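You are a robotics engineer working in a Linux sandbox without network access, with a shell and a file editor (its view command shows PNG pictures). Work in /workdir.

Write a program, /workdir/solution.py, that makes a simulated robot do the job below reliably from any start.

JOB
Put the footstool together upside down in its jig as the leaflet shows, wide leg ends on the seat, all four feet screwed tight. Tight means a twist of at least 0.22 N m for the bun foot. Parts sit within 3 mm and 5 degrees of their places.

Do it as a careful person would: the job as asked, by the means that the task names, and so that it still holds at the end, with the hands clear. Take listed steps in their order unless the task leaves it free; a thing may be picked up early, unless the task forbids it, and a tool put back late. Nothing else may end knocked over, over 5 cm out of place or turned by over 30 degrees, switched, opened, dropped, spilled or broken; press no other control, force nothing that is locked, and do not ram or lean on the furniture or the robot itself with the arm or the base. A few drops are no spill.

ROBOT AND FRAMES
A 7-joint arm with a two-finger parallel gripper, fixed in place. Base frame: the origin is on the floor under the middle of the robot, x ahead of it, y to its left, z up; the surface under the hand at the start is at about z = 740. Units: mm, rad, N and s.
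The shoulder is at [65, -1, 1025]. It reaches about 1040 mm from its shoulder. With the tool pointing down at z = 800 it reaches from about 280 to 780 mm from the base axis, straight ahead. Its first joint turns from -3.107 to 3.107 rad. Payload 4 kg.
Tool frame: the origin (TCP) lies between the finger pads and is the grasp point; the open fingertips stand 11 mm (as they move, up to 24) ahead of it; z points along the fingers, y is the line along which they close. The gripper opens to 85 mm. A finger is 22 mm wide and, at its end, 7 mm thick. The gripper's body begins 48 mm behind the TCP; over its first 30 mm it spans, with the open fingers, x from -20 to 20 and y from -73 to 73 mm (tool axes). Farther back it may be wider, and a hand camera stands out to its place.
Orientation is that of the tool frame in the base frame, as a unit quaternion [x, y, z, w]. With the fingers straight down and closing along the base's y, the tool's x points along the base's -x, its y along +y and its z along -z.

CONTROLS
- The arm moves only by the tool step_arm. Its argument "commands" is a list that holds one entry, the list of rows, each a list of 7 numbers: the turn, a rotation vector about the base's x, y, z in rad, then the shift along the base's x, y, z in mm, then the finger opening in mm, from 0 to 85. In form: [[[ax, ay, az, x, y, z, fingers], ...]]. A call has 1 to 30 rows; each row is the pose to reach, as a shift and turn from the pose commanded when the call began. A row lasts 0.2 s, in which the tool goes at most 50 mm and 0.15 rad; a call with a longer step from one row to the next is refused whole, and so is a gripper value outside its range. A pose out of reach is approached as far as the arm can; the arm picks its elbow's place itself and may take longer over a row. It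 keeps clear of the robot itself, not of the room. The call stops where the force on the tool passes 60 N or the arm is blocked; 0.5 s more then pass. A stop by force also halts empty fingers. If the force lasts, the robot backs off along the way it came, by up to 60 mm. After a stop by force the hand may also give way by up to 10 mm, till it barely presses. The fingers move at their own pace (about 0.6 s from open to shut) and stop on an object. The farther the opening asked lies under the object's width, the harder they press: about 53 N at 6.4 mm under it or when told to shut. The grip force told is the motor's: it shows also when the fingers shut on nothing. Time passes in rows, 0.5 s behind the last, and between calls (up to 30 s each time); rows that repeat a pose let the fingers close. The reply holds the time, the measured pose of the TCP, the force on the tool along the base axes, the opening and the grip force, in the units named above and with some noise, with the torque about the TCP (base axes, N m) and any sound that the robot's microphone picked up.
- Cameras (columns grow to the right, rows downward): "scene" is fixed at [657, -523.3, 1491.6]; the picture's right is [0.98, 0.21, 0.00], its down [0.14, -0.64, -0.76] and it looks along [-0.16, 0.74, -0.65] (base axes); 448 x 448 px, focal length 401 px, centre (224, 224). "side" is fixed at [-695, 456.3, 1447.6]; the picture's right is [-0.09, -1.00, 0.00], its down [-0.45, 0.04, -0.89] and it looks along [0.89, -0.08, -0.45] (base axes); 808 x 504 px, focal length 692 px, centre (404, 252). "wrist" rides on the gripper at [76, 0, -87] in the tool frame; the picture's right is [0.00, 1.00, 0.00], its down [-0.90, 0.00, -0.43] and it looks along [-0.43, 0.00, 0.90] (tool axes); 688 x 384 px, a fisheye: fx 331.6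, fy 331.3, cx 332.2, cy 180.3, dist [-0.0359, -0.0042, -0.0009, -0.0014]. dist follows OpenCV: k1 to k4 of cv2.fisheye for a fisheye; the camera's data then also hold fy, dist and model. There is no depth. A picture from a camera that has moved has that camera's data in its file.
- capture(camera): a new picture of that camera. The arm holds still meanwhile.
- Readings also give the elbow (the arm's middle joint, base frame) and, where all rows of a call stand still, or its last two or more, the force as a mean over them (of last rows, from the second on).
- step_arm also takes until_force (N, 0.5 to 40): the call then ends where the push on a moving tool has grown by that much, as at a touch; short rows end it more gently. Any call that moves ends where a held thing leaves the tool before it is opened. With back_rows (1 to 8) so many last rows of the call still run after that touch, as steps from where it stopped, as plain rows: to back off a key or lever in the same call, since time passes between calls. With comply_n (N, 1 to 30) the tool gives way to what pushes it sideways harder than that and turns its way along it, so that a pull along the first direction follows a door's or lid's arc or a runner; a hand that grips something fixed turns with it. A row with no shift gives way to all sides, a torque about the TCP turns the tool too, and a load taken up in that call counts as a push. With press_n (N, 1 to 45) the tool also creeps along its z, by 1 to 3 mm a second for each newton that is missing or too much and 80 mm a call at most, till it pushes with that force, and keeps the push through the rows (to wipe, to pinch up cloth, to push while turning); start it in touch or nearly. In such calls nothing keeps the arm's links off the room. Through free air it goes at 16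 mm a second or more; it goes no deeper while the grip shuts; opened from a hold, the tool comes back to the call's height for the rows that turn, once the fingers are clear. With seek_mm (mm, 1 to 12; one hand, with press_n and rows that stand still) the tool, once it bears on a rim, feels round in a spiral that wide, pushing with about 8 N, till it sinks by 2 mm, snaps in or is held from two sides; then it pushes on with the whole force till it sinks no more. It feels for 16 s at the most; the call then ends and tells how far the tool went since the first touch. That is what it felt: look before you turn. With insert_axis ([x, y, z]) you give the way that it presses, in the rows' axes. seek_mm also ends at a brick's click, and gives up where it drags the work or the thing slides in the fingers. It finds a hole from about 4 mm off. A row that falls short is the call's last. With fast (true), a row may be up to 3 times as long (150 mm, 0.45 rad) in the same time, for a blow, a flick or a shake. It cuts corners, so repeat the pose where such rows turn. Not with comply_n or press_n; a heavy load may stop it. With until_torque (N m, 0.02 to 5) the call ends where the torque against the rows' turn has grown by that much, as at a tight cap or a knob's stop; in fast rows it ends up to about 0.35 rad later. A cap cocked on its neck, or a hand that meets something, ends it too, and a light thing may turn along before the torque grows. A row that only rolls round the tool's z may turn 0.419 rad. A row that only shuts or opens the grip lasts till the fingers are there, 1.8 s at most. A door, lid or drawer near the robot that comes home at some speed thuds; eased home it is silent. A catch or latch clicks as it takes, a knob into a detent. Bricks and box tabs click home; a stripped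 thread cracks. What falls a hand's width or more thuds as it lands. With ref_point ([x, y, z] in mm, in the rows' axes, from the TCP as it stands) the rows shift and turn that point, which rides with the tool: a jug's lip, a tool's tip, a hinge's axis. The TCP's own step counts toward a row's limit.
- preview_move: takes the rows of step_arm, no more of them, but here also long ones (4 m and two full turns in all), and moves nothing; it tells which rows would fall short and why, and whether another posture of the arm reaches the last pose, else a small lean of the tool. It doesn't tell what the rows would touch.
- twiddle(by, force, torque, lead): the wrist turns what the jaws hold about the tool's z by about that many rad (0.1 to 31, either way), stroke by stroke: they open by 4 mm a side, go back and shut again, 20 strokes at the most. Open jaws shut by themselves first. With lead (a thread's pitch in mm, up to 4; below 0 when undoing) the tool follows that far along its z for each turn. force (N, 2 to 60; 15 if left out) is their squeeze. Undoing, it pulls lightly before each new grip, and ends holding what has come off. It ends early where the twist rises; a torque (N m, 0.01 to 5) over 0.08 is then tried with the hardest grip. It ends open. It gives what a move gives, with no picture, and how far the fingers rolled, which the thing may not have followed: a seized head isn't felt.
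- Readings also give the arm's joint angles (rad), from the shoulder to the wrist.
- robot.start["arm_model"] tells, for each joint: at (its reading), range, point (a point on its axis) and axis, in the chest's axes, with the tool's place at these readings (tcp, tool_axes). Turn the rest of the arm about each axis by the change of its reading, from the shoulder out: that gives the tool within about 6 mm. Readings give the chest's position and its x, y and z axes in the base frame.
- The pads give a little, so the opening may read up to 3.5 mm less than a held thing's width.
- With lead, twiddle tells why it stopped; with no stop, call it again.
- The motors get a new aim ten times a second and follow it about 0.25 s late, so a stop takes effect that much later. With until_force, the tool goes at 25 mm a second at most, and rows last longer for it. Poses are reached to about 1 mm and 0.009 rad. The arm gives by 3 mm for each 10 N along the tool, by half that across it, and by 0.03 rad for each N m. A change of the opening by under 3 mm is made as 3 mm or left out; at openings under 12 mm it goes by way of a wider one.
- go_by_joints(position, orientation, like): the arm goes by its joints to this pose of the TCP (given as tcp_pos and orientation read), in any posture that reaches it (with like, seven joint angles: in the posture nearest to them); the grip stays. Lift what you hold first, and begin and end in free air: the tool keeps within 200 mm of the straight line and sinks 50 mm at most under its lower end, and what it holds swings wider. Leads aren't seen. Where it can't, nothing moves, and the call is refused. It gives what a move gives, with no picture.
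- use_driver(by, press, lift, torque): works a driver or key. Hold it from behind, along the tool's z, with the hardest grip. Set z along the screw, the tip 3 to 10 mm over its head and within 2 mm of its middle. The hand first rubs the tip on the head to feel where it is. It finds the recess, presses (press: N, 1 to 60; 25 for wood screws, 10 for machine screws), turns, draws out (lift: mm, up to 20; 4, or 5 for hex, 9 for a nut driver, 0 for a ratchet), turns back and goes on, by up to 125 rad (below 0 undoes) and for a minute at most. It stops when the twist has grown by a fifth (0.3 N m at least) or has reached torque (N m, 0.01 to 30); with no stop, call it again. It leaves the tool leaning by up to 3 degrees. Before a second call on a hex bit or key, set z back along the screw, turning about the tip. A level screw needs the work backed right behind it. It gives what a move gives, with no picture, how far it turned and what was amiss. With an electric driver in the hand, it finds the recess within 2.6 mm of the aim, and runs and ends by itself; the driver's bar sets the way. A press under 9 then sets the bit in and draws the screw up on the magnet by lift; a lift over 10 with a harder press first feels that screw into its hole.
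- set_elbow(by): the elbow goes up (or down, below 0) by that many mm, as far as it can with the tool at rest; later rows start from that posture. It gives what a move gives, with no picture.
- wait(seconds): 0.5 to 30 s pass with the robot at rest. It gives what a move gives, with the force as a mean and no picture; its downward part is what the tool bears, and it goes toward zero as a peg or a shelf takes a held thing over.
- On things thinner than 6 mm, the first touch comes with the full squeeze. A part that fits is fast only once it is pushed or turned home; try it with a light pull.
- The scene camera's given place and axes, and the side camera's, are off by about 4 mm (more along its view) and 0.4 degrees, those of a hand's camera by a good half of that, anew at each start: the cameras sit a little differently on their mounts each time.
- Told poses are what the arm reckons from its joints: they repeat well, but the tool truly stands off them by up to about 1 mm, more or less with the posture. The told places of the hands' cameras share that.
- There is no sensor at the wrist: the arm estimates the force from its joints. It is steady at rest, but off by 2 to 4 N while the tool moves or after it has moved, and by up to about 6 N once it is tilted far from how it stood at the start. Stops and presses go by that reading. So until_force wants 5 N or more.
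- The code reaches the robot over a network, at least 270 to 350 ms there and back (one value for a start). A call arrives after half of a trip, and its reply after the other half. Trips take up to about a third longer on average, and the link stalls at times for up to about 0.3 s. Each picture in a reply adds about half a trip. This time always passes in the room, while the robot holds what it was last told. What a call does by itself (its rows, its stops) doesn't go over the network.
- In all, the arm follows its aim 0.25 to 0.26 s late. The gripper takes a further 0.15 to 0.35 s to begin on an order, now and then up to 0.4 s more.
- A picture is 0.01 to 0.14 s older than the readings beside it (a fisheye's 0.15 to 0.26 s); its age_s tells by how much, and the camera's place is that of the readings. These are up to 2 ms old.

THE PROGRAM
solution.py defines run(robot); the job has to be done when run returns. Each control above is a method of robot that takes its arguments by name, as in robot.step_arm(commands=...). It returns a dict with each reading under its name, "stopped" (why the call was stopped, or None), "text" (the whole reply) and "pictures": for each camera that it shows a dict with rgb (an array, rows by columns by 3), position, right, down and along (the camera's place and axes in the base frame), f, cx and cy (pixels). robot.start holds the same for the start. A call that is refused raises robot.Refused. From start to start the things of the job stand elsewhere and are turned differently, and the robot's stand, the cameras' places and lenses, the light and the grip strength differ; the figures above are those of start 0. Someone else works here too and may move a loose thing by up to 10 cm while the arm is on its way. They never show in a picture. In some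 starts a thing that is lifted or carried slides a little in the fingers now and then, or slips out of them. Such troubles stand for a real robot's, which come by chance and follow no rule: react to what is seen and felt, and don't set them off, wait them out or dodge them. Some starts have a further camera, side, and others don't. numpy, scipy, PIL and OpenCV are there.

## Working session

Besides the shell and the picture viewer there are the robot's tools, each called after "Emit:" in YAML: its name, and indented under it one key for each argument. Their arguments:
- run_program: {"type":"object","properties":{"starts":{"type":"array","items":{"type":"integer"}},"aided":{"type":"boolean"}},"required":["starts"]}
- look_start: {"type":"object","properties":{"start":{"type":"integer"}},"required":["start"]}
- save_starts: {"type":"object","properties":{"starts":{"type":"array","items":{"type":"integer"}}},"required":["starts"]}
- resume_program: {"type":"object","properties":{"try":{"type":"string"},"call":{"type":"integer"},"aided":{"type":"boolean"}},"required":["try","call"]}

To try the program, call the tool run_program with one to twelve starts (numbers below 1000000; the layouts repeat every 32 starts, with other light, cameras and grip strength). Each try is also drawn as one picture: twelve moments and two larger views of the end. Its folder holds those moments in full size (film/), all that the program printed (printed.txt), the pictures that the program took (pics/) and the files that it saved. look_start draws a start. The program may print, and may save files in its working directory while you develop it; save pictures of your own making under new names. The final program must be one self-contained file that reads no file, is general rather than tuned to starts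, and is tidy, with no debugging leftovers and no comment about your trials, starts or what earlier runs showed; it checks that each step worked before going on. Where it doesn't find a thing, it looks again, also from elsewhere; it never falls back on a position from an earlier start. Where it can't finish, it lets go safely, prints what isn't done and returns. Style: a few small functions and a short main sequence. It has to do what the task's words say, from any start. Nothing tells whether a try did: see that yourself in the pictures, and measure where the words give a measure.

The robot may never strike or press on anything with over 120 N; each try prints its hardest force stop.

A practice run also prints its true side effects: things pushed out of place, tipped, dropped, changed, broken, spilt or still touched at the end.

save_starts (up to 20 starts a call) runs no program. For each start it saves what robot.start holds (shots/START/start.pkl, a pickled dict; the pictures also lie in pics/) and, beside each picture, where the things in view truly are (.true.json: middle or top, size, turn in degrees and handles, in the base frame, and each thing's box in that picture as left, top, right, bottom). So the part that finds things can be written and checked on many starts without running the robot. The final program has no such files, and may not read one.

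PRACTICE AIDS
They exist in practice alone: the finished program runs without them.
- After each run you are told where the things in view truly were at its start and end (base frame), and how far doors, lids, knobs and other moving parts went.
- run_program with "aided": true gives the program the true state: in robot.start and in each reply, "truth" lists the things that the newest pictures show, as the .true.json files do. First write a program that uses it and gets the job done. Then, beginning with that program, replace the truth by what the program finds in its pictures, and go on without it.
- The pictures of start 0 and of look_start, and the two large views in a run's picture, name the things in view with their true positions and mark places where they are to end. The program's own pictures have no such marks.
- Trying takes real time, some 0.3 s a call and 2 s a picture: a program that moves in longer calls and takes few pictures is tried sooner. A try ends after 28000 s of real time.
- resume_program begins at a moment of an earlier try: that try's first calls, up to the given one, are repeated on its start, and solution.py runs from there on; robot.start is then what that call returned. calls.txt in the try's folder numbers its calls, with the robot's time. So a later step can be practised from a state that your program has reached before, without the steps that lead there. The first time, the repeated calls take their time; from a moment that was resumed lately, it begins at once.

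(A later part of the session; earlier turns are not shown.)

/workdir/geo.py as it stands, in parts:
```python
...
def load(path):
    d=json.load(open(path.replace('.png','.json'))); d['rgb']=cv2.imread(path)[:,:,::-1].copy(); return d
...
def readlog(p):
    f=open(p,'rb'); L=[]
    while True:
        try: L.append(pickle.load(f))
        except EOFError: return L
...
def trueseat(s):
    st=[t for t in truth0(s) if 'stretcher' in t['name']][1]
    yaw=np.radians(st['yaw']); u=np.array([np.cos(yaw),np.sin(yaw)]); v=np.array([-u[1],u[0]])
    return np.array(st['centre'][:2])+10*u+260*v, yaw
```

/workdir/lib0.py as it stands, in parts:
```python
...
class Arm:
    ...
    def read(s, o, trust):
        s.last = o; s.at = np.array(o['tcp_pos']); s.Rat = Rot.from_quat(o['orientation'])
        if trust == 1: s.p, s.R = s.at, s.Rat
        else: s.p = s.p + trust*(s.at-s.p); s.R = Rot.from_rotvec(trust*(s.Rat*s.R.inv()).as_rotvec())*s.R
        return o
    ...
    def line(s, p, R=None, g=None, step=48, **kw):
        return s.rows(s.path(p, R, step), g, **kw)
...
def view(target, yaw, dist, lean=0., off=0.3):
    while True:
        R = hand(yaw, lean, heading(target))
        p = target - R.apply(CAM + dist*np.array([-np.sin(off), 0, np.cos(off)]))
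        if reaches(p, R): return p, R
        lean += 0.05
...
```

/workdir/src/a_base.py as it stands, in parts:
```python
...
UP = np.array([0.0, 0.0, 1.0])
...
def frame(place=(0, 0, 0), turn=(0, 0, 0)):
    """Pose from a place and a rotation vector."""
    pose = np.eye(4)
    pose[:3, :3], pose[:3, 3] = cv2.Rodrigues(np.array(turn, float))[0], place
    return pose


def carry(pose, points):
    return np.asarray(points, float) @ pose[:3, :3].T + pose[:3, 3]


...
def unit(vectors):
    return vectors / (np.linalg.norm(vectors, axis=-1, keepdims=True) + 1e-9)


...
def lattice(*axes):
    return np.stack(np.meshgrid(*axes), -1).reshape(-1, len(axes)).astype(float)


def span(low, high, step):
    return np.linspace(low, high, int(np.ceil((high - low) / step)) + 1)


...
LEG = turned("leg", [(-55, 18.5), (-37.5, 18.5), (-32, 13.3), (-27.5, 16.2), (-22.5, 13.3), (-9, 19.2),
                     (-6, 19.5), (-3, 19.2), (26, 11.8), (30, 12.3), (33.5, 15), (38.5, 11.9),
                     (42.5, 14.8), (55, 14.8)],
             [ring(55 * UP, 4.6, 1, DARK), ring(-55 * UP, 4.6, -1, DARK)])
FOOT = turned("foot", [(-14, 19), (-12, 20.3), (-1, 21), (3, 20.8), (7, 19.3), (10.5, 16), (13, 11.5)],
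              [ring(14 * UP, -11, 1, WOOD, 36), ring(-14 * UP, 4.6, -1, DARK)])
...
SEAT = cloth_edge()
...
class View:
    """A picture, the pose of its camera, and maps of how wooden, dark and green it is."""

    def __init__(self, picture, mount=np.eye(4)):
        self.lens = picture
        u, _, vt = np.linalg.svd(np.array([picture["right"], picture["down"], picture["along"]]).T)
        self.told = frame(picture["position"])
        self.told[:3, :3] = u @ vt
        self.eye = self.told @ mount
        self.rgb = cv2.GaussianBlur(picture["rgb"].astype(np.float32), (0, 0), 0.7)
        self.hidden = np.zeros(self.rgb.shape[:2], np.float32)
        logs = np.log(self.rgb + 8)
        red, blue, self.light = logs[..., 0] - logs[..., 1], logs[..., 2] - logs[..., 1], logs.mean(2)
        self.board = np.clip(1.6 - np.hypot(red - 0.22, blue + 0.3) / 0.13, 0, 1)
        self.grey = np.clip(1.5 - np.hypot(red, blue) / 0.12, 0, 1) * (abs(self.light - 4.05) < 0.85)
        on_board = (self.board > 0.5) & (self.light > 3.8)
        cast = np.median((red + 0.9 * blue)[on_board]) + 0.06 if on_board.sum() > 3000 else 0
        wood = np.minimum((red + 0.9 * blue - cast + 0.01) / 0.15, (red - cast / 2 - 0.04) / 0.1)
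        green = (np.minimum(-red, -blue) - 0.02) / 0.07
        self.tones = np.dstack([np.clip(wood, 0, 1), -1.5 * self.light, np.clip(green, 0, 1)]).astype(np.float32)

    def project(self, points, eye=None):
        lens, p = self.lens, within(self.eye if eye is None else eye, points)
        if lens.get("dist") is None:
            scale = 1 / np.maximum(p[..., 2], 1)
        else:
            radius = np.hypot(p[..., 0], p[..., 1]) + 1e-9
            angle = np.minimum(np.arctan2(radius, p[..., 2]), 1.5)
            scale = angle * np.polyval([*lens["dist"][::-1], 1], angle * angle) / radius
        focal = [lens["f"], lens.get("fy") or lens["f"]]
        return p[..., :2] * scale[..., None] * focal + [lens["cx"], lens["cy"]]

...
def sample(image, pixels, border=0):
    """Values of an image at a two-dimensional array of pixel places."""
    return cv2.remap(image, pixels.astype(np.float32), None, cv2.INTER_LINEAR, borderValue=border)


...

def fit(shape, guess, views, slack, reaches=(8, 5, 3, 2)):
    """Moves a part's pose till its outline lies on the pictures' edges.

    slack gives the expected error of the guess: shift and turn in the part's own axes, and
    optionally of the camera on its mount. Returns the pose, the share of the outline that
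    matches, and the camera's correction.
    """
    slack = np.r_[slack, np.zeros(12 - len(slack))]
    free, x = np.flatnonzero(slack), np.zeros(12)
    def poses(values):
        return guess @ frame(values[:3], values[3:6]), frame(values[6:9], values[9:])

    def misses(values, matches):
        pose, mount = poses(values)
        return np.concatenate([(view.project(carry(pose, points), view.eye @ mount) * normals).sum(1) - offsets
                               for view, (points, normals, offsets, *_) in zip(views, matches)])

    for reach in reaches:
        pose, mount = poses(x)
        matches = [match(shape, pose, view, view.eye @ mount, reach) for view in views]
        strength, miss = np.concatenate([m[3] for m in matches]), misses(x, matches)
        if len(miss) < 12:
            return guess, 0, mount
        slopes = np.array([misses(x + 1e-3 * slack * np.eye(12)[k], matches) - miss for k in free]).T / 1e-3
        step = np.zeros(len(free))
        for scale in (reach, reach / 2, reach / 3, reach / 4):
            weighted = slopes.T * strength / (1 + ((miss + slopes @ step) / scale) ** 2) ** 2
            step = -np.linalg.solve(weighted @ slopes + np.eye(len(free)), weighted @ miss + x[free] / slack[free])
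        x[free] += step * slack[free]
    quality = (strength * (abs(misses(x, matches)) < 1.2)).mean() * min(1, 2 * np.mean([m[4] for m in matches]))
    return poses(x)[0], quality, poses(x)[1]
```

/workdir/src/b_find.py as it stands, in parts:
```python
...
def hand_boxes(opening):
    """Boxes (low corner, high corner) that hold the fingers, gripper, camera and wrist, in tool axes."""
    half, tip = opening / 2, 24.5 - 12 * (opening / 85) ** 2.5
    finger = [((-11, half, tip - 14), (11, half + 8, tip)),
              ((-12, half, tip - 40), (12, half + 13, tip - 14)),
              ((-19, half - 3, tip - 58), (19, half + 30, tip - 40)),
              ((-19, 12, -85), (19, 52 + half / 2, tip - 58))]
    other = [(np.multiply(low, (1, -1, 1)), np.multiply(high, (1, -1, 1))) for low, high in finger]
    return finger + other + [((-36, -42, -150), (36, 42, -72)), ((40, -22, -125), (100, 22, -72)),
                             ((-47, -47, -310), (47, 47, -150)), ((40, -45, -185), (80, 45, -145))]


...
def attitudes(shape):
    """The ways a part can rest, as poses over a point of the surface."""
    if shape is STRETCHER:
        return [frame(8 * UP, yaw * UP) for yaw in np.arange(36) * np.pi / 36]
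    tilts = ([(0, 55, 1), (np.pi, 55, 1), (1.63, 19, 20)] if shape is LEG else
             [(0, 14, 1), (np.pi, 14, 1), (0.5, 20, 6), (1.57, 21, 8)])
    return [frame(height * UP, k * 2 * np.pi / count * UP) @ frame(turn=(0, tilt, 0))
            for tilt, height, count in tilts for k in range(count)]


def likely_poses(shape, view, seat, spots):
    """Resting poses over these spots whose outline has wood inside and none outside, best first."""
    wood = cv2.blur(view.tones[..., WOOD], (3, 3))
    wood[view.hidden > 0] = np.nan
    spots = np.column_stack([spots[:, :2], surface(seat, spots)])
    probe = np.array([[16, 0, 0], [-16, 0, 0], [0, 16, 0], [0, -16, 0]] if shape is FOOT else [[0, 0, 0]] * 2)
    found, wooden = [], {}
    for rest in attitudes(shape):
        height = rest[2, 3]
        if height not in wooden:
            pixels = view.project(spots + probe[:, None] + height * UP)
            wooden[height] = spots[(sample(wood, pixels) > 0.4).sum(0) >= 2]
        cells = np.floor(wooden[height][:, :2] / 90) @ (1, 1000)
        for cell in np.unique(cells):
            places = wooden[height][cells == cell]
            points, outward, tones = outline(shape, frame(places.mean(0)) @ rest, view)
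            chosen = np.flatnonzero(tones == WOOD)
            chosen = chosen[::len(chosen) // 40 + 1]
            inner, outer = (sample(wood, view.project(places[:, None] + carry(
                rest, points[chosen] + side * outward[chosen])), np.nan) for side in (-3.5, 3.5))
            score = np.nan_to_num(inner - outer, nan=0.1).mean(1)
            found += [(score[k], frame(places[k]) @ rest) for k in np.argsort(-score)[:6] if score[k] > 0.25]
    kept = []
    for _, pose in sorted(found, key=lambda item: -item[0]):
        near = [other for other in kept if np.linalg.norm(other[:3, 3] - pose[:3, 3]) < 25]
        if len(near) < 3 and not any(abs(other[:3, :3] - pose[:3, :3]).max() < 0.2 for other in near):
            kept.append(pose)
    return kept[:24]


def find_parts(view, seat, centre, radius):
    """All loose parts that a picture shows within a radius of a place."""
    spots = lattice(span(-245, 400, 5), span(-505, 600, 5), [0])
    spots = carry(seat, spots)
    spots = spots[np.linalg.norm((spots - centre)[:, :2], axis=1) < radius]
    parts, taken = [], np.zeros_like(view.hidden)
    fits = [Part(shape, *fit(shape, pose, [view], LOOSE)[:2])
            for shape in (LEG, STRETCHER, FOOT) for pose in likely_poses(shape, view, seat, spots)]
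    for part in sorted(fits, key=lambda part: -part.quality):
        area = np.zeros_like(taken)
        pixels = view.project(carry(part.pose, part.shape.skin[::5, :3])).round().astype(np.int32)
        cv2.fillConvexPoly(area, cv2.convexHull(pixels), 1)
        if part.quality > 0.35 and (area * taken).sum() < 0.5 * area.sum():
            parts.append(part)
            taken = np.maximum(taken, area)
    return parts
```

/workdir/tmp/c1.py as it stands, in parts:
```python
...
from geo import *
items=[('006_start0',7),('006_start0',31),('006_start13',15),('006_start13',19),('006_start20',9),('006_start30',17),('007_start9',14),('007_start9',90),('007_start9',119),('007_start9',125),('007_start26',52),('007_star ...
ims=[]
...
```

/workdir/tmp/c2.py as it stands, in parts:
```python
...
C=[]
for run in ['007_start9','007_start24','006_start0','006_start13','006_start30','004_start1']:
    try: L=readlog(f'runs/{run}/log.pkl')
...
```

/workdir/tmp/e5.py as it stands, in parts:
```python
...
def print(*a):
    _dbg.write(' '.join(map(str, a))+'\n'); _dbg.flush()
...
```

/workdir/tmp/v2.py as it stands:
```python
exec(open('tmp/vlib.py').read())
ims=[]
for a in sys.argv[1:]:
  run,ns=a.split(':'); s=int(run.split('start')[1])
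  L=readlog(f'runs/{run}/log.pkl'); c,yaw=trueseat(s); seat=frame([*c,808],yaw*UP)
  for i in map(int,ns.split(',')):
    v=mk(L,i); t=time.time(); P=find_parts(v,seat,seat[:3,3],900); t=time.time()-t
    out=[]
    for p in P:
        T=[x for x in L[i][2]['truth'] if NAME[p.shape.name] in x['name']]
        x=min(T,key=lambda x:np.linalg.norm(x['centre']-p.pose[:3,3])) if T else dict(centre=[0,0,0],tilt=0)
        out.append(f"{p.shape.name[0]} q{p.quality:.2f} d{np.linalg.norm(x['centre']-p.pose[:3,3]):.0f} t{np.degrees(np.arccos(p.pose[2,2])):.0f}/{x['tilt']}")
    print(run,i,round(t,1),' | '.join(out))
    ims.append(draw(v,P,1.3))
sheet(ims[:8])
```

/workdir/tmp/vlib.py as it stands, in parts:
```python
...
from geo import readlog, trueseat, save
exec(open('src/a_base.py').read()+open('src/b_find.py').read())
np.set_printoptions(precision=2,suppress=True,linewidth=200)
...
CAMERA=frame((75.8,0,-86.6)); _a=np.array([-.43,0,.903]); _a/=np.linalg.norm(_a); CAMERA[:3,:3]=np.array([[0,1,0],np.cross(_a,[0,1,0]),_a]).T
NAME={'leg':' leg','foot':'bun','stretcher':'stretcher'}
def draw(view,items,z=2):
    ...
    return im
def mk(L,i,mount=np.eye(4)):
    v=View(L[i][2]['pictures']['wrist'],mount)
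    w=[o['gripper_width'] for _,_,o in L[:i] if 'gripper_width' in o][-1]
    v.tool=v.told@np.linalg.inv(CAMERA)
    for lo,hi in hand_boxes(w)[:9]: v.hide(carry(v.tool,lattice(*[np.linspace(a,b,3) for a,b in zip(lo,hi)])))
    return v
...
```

View /workdir/tmp/a.png

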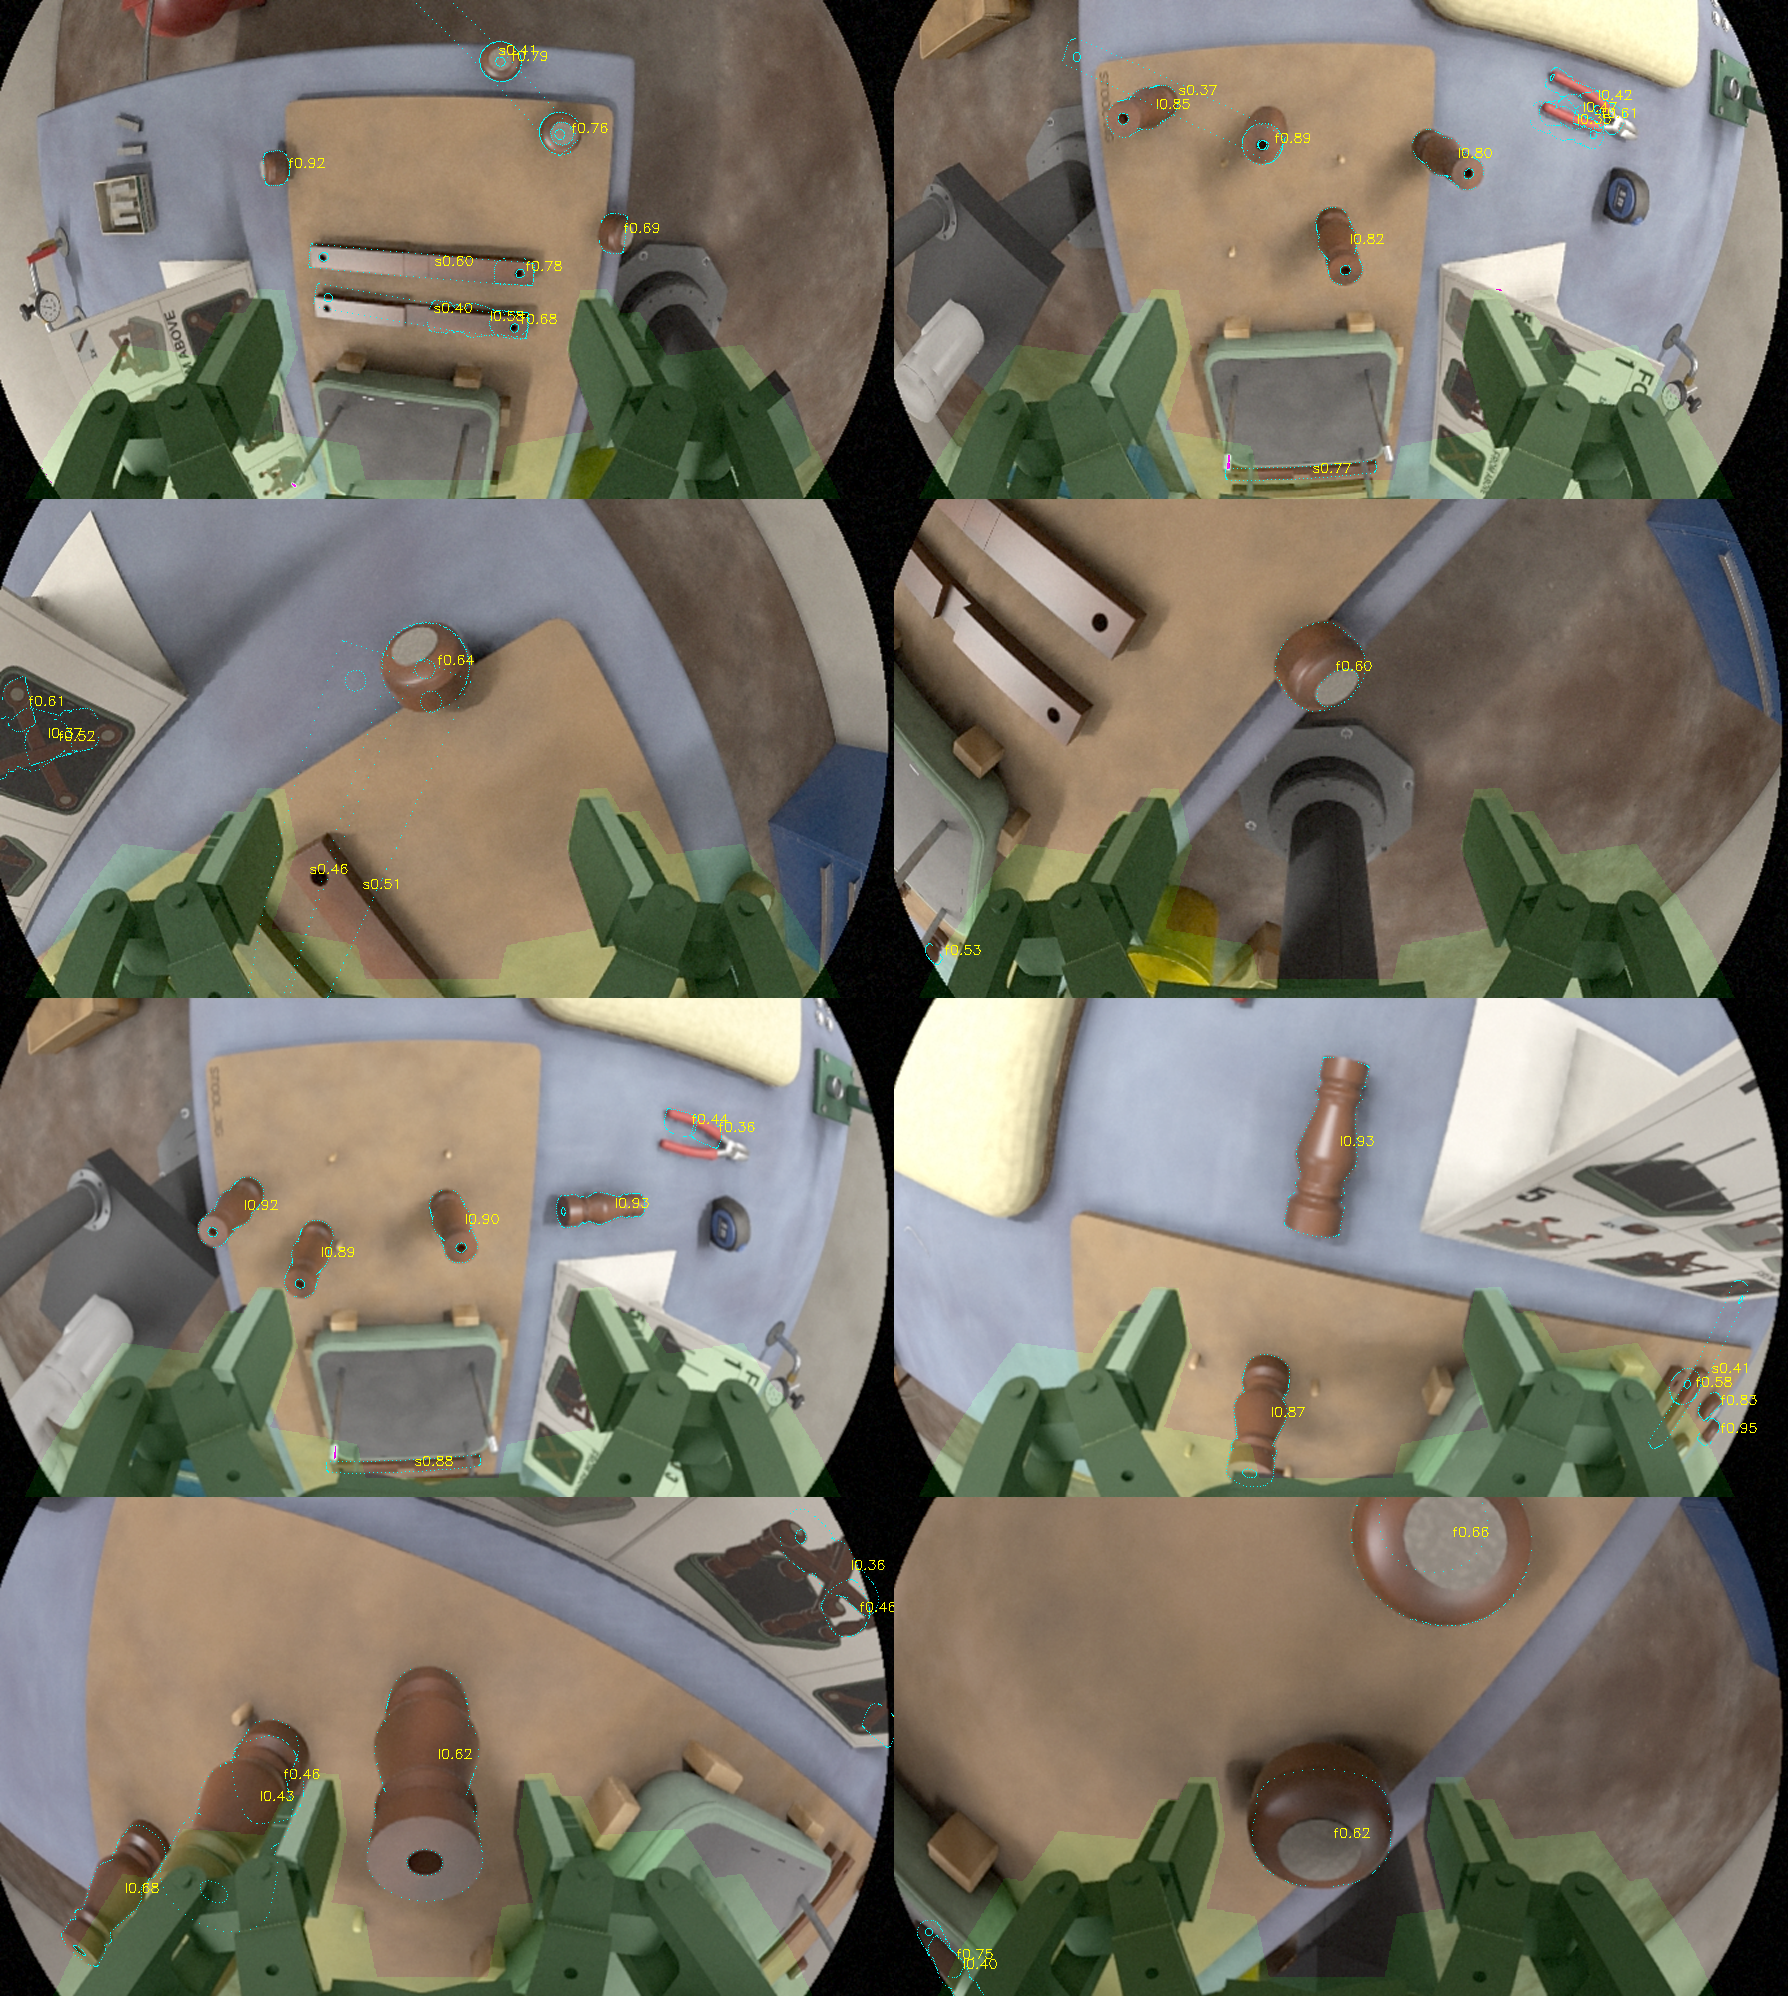

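```bash
cd /workdir && cat > tmp/c3.py <<'E'
exec(open('tmp/vlib.py').read())
import pickle,glob
data=[]
runs=['006_start0','006_start13','006_start20','006_start30','007_start1','007_start9','007_start10','007_start22','007_start24','007_start26','005_start1']
for run in runs:
    s=int(run.split('start')[1]); L=readlog(f'runs/{run}/log.pkl'); c,yaw=trueseat(s); seat=frame([*c,808],yaw*UP)
    D={k:[] for k in ('board','table','cloth','leg','foot','felt','top','side')}
    for i,(n,k,o) in enumerate(L):
        if n!='capture' or 'wrist' not in o['pictures']: continue
        v=mk(L,i)
        def add(key,X,N=None):
            X=np.array(X,float); d=v.eye[:3,3]-X; ok=np.linalg.norm(d,axis=1)<450
            if N is not None: ok&=(unit(d)*N).sum(1)>.55
            if not ok.any(): return
            px=v.project(X[ok])[None]; h=sample(v.hidden,px,1)[0]<.1
            h&=np.hypot(*(px[0]-[332,180]).T)<320
            D[key].append(sample(v.rgb,px)[0][h])
        add('board',carry(seat,lattice(span(-190,130,25),np.r_[span(-420,-300,25),span(200,420,25)],[-56])))
        add('table',carry(seat,lattice(span(-190,130,15),[-465,470],[-68])))
        add('cloth',carry(seat,lattice(span(-60,60,15),span(-60,60,15),[0])))
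        for t in o['truth']:
            if t['centre'][2]>830: continue
            if 'stretcher' in t['name']:
                P=frame(t['centre'],np.radians(t['yaw'])*UP); add('top',carry(P,lattice(np.r_[span(-98,-25,4),span(25,98,4)],[-4,0,4],[8])),UP)
                for sg in (1,-1): add('side',carry(P,lattice(np.r_[span(-110,-25,4),span(25,110,4)],[13*sg],[0])),P[:3,1]*sg)
            elif t['tilt']==0 and (' leg' in t['name'] or 'bun' in t['name']):
                S=LEG if ' leg' in t['name'] else FOOT; k=S.skin[::9]; k=k[abs(k[:,5])<.9]
                add(S.name,k[:,:3]+t['centre'],k[:,3:])
                if S is FOOT: add('felt',lattice([-4,0,4],[-4,0,4],[14])+t['centre'],UP)
    D={k:np.vstack(v) for k,v in D.items() if v}; data.append((run,D))
pickle.dump(data,open('tmp/col.pkl','wb'))
E
python3 tmp/c3.py; cat > tmp/c4.py <<'E'
import pickle,numpy as np,cv2
data=pickle.load(open('tmp/col.pkl','rb'))
col=dict(board=(0,200,255),table=(255,120,0),cloth=(200,200,200),leg=(0,0,255),foot=(120,0,200),felt=(0,255,0),top=(255,0,255),side=(0,70,130))
ims=[]
for run,D in data:
    im=np.zeros((450,450,3),'u1')
    cv2.line(im,(150,0),(150,450),(70,70,70)); cv2.line(im,(0,150),(450,150),(70,70,70))
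    out=[]
    for k,v in D.items():
        if not len(v): continue
        l=np.log(v+8); r=l[:,0]-l[:,1]; b=l[:,2]-l[:,1]
        out.append(f'{k} {np.median(r):.2f},{np.median(b):.2f}')
        j=np.random.permutation(len(r))[:700]
        x=np.clip(150+r[j]*450,0,449).astype(int); y=np.clip(150-b[j]*450,0,449).astype(int); im[y,x]=col[k]
    cv2.putText(im,run,(5,440),0,.5,(255,255,255)); ims.append(im); print(run,' | '.join(out))
ims.append(ims[0]*0)
cv2.imwrite('tmp/a.png',np.vstack([np.hstack(ims[i:i+4]) for i in (0,4,8)]))
E
python3 tmp/c4.py
```

```text
Traceback (most recent call last):
  File "/workdir/tmp/c3.py", line 26, in <module>
    elif t['tilt']==0 and (' leg' in t['name'] or 'bun' in t['name']):
         ~^^^^^^^^
KeyError: 'tilt'
Traceback (most recent call last):
  File "/workdir/tmp/c4.py", line 2, in <module>
    data=pickle.load(open('tmp/col.pkl','rb'))
                     ~~~~^^^^^^^^^^^^^^^^^^^^
FileNotFoundError: [Errno 2] No such file or directory: 'tmp/col.pkl'
```

View /workdir/tmp/a.png

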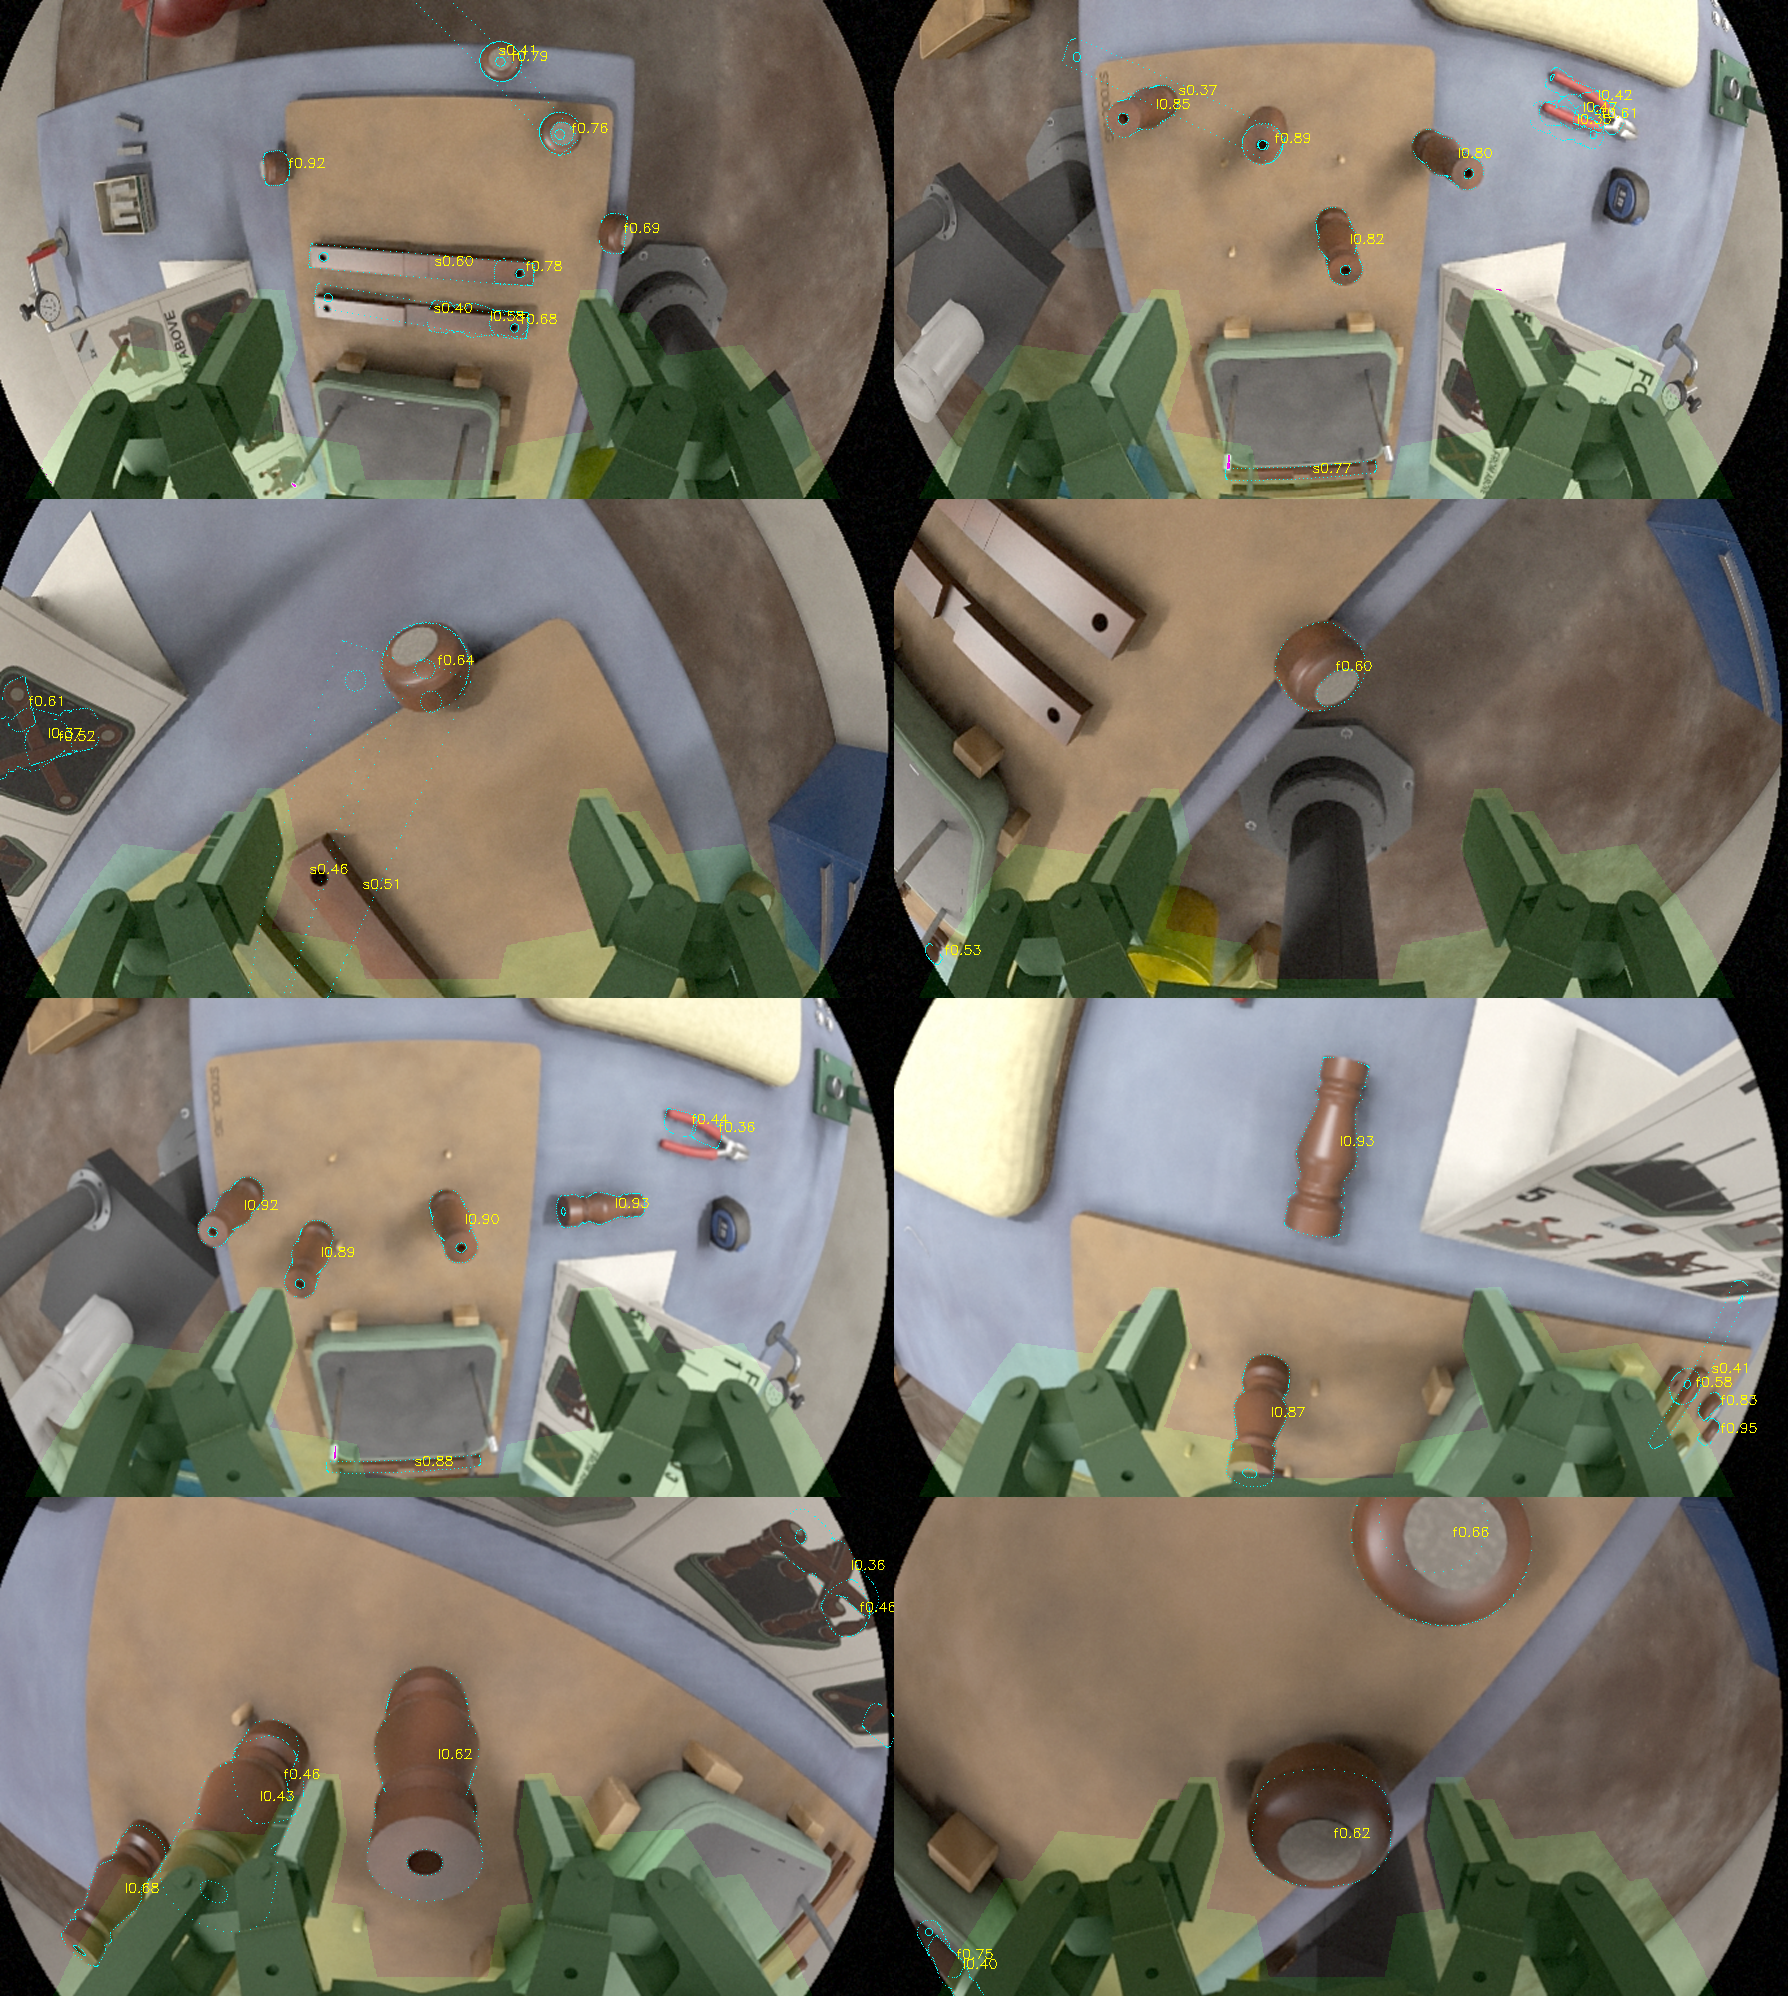

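```bash
cd /workdir && sed -i "s/t\['tilt'\]==0/t.get('tilt')==0/" tmp/c3.py && python3 tmp/c3.py && python3 tmp/c4.py
```

```text
006_start0 board 0.24,-0.32 | table -0.04,0.11 | cloth 0.04,-0.05 | leg 0.40,-0.34 | foot 0.30,-0.20 | felt 0.07,-0.13 | top 0.30,-0.19 | side 0.49,-0.46
006_start13 board 0.22,-0.28 | table -0.06,0.15 | cloth 0.02,-0.03 | leg 0.37,-0.29 | foot 0.31,-0.20 | felt 0.05,-0.10 | top 0.27,-0.15 | side 0.37,-0.24
006_start20 board 0.16,-0.25 | table -0.09,0.16 | cloth -0.04,0.01 | leg 0.29,-0.23 | foot 0.26,-0.16 | felt -0.00,-0.06 | top 0.26,-0.15 | side 0.36,-0.19
006_start30 board 0.20,-0.26 | table -0.07,0.16 | cloth -0.01,-0.00 | leg 0.33,-0.26 | foot 0.29,-0.16 | felt 0.03,-0.08 | top 0.23,-0.12 | side 0.44,-0.42
007_start1 board 0.23,-0.31 | table -0.05,0.12 | cloth 0.02,-0.06 | leg 0.36,-0.27 | foot 0.38,-0.30 | felt 0.06,-0.12 | top 0.33,-0.23 | side 0.45,-0.47
007_start9 board 0.24,-0.27 | table -0.03,0.16 | cloth 0.05,-0.02 | leg 0.41,-0.28 | foot 0.41,-0.25 | felt 0.07,-0.08 | top 0.34,-0.19 | side 0.49,-0.43
007_start10 board 0.20,-0.25 | table -0.07,0.17 | cloth 0.00,0.00 | leg 0.35,-0.24 | foot 0.30,-0.16 | felt 0.04,-0.06 | top 0.33,-0.20 | side 0.41,-0.31
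007_start22 board 0.22,-0.29 | table -0.03,0.12 | cloth 0.04,-0.04 | leg 0.43,-0.32 | foot 0.35,-0.22 | felt 0.07,-0.09 | top 0.36,-0.25 | side 0.42,-0.38
007_start24 board 0.19,-0.27 | table -0.09,0.16 | cloth -0.01,-0.02 | leg 0.33,-0.23 | foot 0.33,-0.26 | felt 0.03,-0.08 | top 0.28,-0.17 | side 0.41,-0.42
007_start26 board 0.18,-0.25 | table -0.06,0.16 | cloth 0.01,0.00 | leg 0.36,-0.24 | foot 0.34,-0.21 | felt 0.04,-0.06 | top 0.37,-0.24 | side 0.40,-0.34
005_start1 board 0.22,-0.31 | table -0.05,0.12 | cloth 0.03,-0.06 | leg 0.36,-0.27 | foot 0.38,-0.30 | felt 0.06,-0.12 | top 0.33,-0.24 | side 0.46,-0.50
```

View /workdir/tmp/a.png

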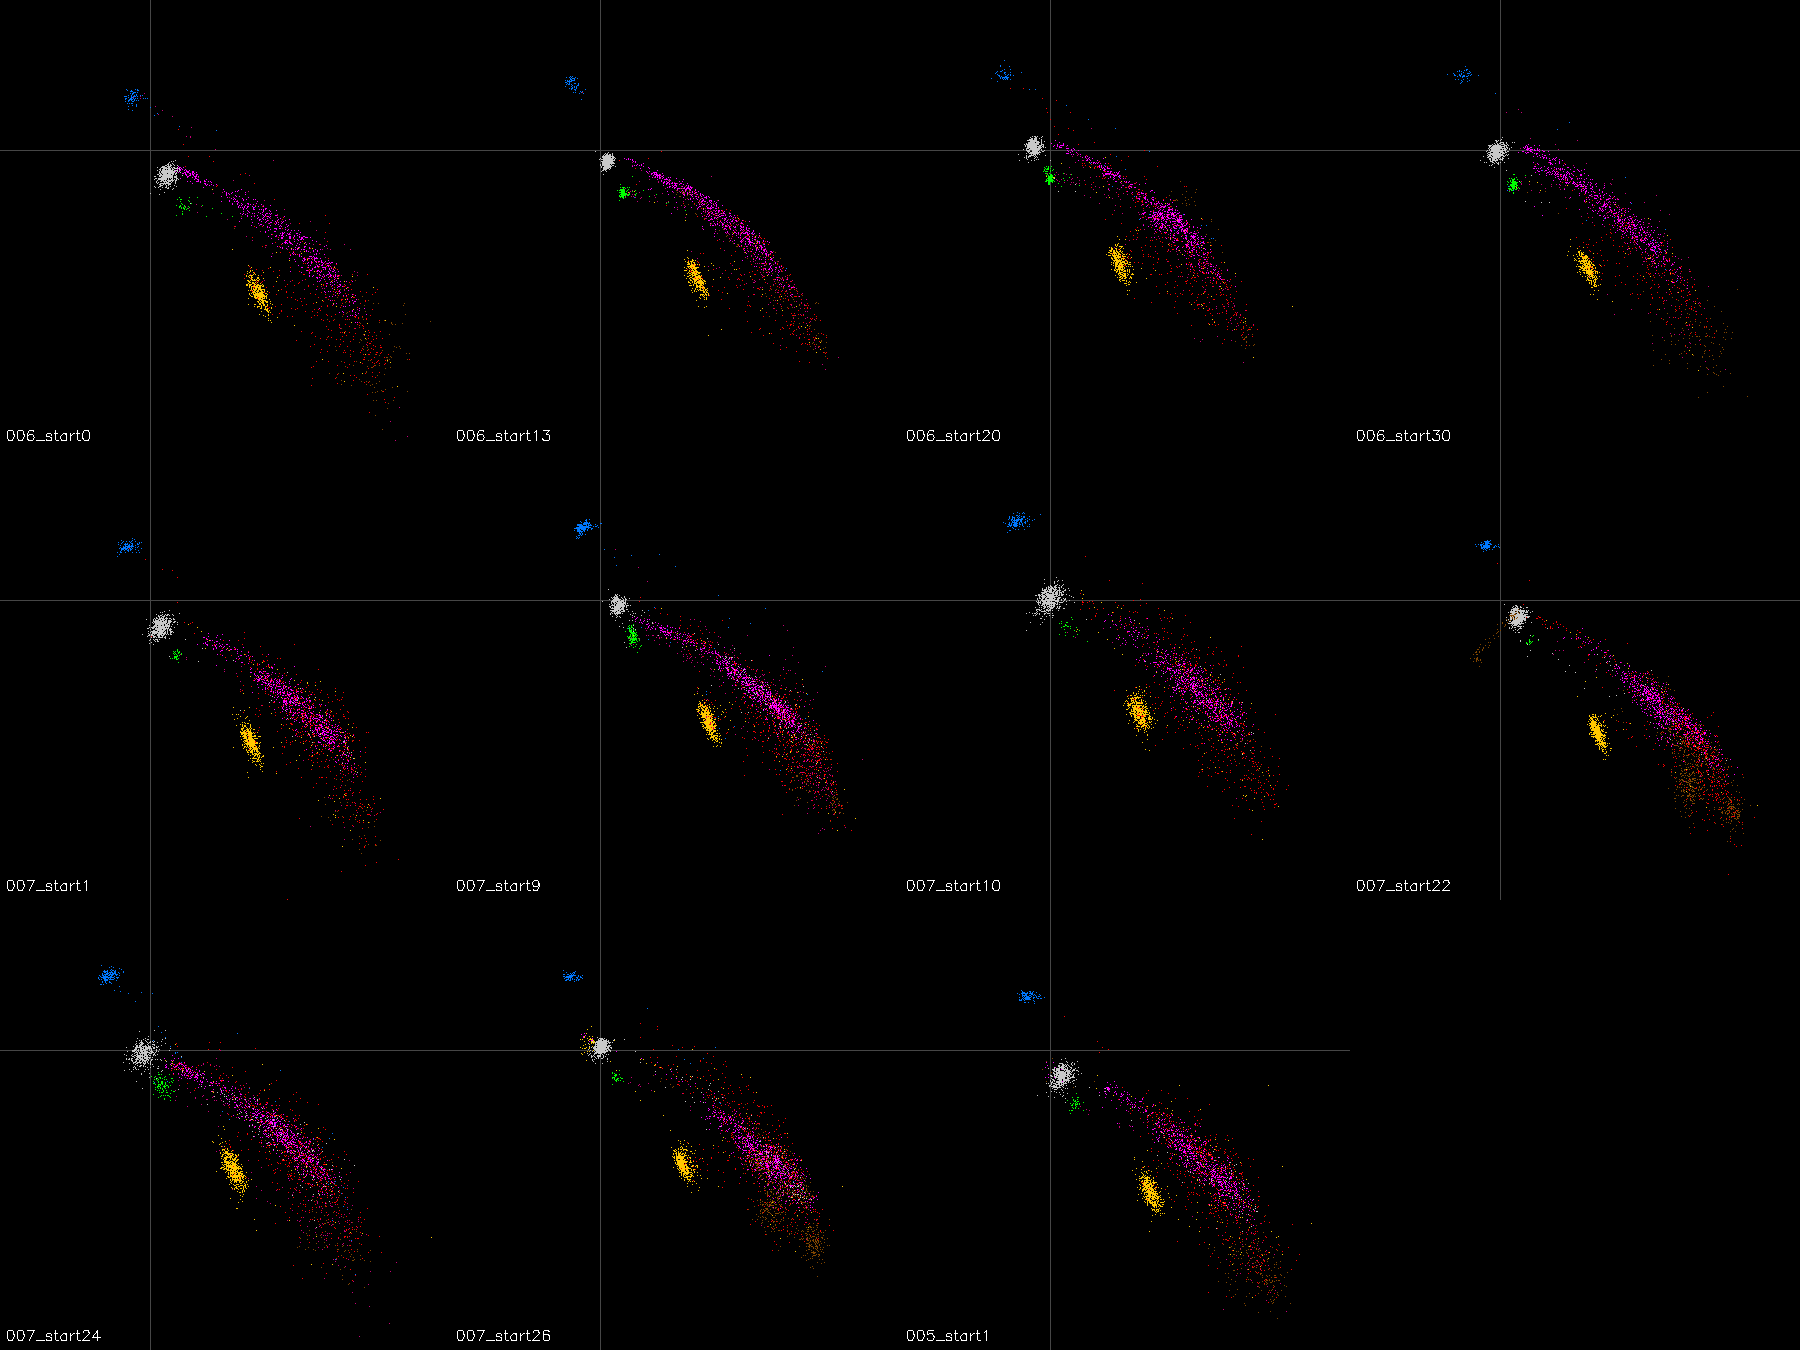

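```bash
cd /workdir && python3 - <<'E'
s=open('src/a_base.py').read()
a=s.index('    def __init__(self, picture, mount'); b=s.index('    def project(')
s=s[:a]+'''    def __init__(self, picture, mount=np.eye(4), white=1.0):
        self.lens = picture
        u, _, vt = np.linalg.svd(np.array([picture["right"], picture["down"], picture["along"]]).T)
        self.told = frame(picture["position"])
        self.told[:3, :3] = u @ vt
        self.eye = self.told @ mount
        self.rgb = cv2.GaussianBlur((picture["rgb"] / white).astype(np.float32), (0, 0), 0.7)
        self.hidden = np.zeros(self.rgb.shape[:2], np.float32)
        logs = np.log(self.rgb + 8)
        red, blue, light = logs[..., 0] - logs[..., 1], logs[..., 2] - logs[..., 1], logs.mean(2)
        self.board = np.clip(1.6 - np.hypot(red - 0.2, blue + 0.28) / 0.13, 0, 1)
        self.grey = np.clip(1.5 - np.hypot(red, blue) / 0.12, 0, 1) * (abs(light - 4.05) < 0.85)
        warmth = np.minimum(red + 0.68 * blue, red)
        wood = np.clip(np.minimum(warmth - 0.025, 0.42 - warmth) / 0.07, 0, 1)
        green = np.clip((np.minimum(-red, -blue) - 0.02) / 0.07, 0, 1)
        self.tones = np.dstack([wood, -1.5 * light, green])

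'''+s[b:]
s=s.replace('''    for reach in reaches:
        pose, mount = poses(x)
''','''    pixels_per_mm = views[0].lens["f"] / np.linalg.norm(views[0].eye[:3, 3] - guess[:3, 3])
    for reach in np.ceil(np.array(reaches) * pixels_per_mm + 1):
        pose, mount = poses(x)
''').replace('reaches=(8, 5, 3, 2)','reaches=(6, 4, 2, 1, 0.5)')
s=s.replace('''    quality = (strength * (abs(misses(x, matches)) < 1.2)).mean()''','''    quality = (strength * (abs(misses(x, matches)) < 0.7 + 0.4 * pixels_per_mm)).mean()''')
open('src/a_base.py','w').write(s)
s=open('src/b_find.py').read()
s=s.replace('''              ((-12, half, tip - 40), (12, half + 13, tip - 14)),
              ((-19, half - 3, tip - 58), (19, half + 30, tip - 40)),
              ((-19, 12, -85), (19, 52 + half / 2, tip - 58))]''','''              ((-11, half, tip - 40), (11, half + 13, tip - 14)),
              ((-14, half, tip - 60), (14, half + 27, tip - 40)),
              ((-19, half / 2, -85), (19, 52 + half / 2, tip - 60))]''').replace('24.5 - 12 *','24 - 13 *')
s=s.replace('(0.5, 20, 6), (1.57, 21, 8)','(0.35, 18, 6), (0.75, 21, 10), (1.57, 21, 10)')
s=s.replace('if len(near) < 3 and','if len(near) < 4 and').replace('kept[:24]','kept[:30]')
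s=s.replace('''    spots = lattice(span(-245, 400, 5), span(-505, 600, 5), [0])
    spots = carry(seat, spots)
    spots = spots[np.linalg.norm((spots - centre)[:, :2], axis=1) < radius]
''','''    spots = carry(seat, lattice(span(-245, 400, 5), span(-505, 600, 5), [-56]))
    steep = unit(view.eye[:3, 3] - spots)[:, 2] > 0.5
    spots = spots[steep & (np.linalg.norm((spots - centre)[:, :2], axis=1) < radius)]
''')
s=s.replace('sorted(fits, key=lambda part: -part.quality)','sorted(fits, key=lambda part: (0.35 - part.quality) * np.ptp(part.shape.skin[:, :3]) ** 0.5)')
s=s.replace('part.quality > 0.35','part.quality > 0.5')
open('src/b_find.py','w').write(s)
s=open('tmp/vlib.py').read()
s=s.replace('''def mk(L,i,mount=np.eye(4)):
    v=View(L[i][2]['pictures']['wrist'],mount)''','''def calib(L,s):
    c,yaw=trueseat(s); g=frame([*c,808],yaw*UP)
    I=[i for i,(n,k,o) in enumerate(L[:14]) if n=='capture' and 'wrist' in o['pictures']]
    V=[mk(L,i) for i in I]; V=[v for v in V if fit(SEAT,g,[v],[4,4,1,0,0,.02])[1]>.6]
    seat,q,m=fit(SEAT,g,V,[10,10,.7,0,0,.1,2,2,2,.005,.005,.005])
    px=np.vstack([sample(v.rgb,v.project(carry(seat,lattice(span(-60,60,10),span(-60,60,10),[0])))[None])[0] for v in V])
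    w=np.median(px/px.mean(1,keepdims=True),0)
    return seat,m,w
def mk(L,i,mount=np.eye(4),white=1.):
    v=View(L[i][2]['pictures']['wrist'],mount,white)''')
open('tmp/vlib.py','w').write(s)
s=open('tmp/v2.py').read()
s=s.replace("c,yaw=trueseat(s); seat=frame([*c,808],yaw*UP)","seat,m,w=calib(L,s)").replace("mk(L,i)","mk(L,i,m,w)")
open('tmp/v2.py','w').write(s)
E
python3 tmp/v2.py 006_start0:7,15,29,31 006_start13:15,19 007_start9:14,119
```

```text
006_start0 7 4.2 s q0.77 d4 t6/180 | s q0.65 d4 t6/0 | f q1.00 d3 t1/0 | f q0.94 d4 t46/43 | f q0.88 d6 t2/0 | f q0.82 d8 t35/42
006_start0 15 6.1 s q0.87 d9 t22/0 | l q0.92 d7 t0/0 | l q0.91 d4 t0/0 | l q0.89 d2 t1/0 | l q0.84 d6 t1/0 | s q0.66 d13 t12/180 | s q0.62 d236 t13/0
006_start0 29 2.8 s q0.58 d36 t43/180 | l q0.66 d621 t4/0 | s q0.52 d307 t2/180 | s q0.51 d387 t25/0 | f q0.50 d15 t52/0
006_start0 31 2.1 s q0.78 d4 t4/180 | s q0.70 d7 t7/0 | f q0.74 d3 t36/42 | l q0.51 d618 t7/0
006_start13 15 3.8 l q0.91 d2 t1/0 | l q0.91 d6 t94/94 | l q0.88 d3 t0/0 | l q0.87 d4 t0/0 | l q0.55 d376 t98/94
006_start13 19 2.5 l q0.98 d5 t3/0 | l q0.92 d5 t94/94 | f q0.69 d191 t39/0
007_start9 14 3.3 l q0.87 d1 t0/0 | l q0.85 d2 t2/0 | f q0.62 d637 t104/0 | f q0.55 d494 t96/0 | f q0.52 d446 t77/0
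007_start9 119 1.2 f q0.98 d2 t2/0 | f q0.59 d3 t123/0
```

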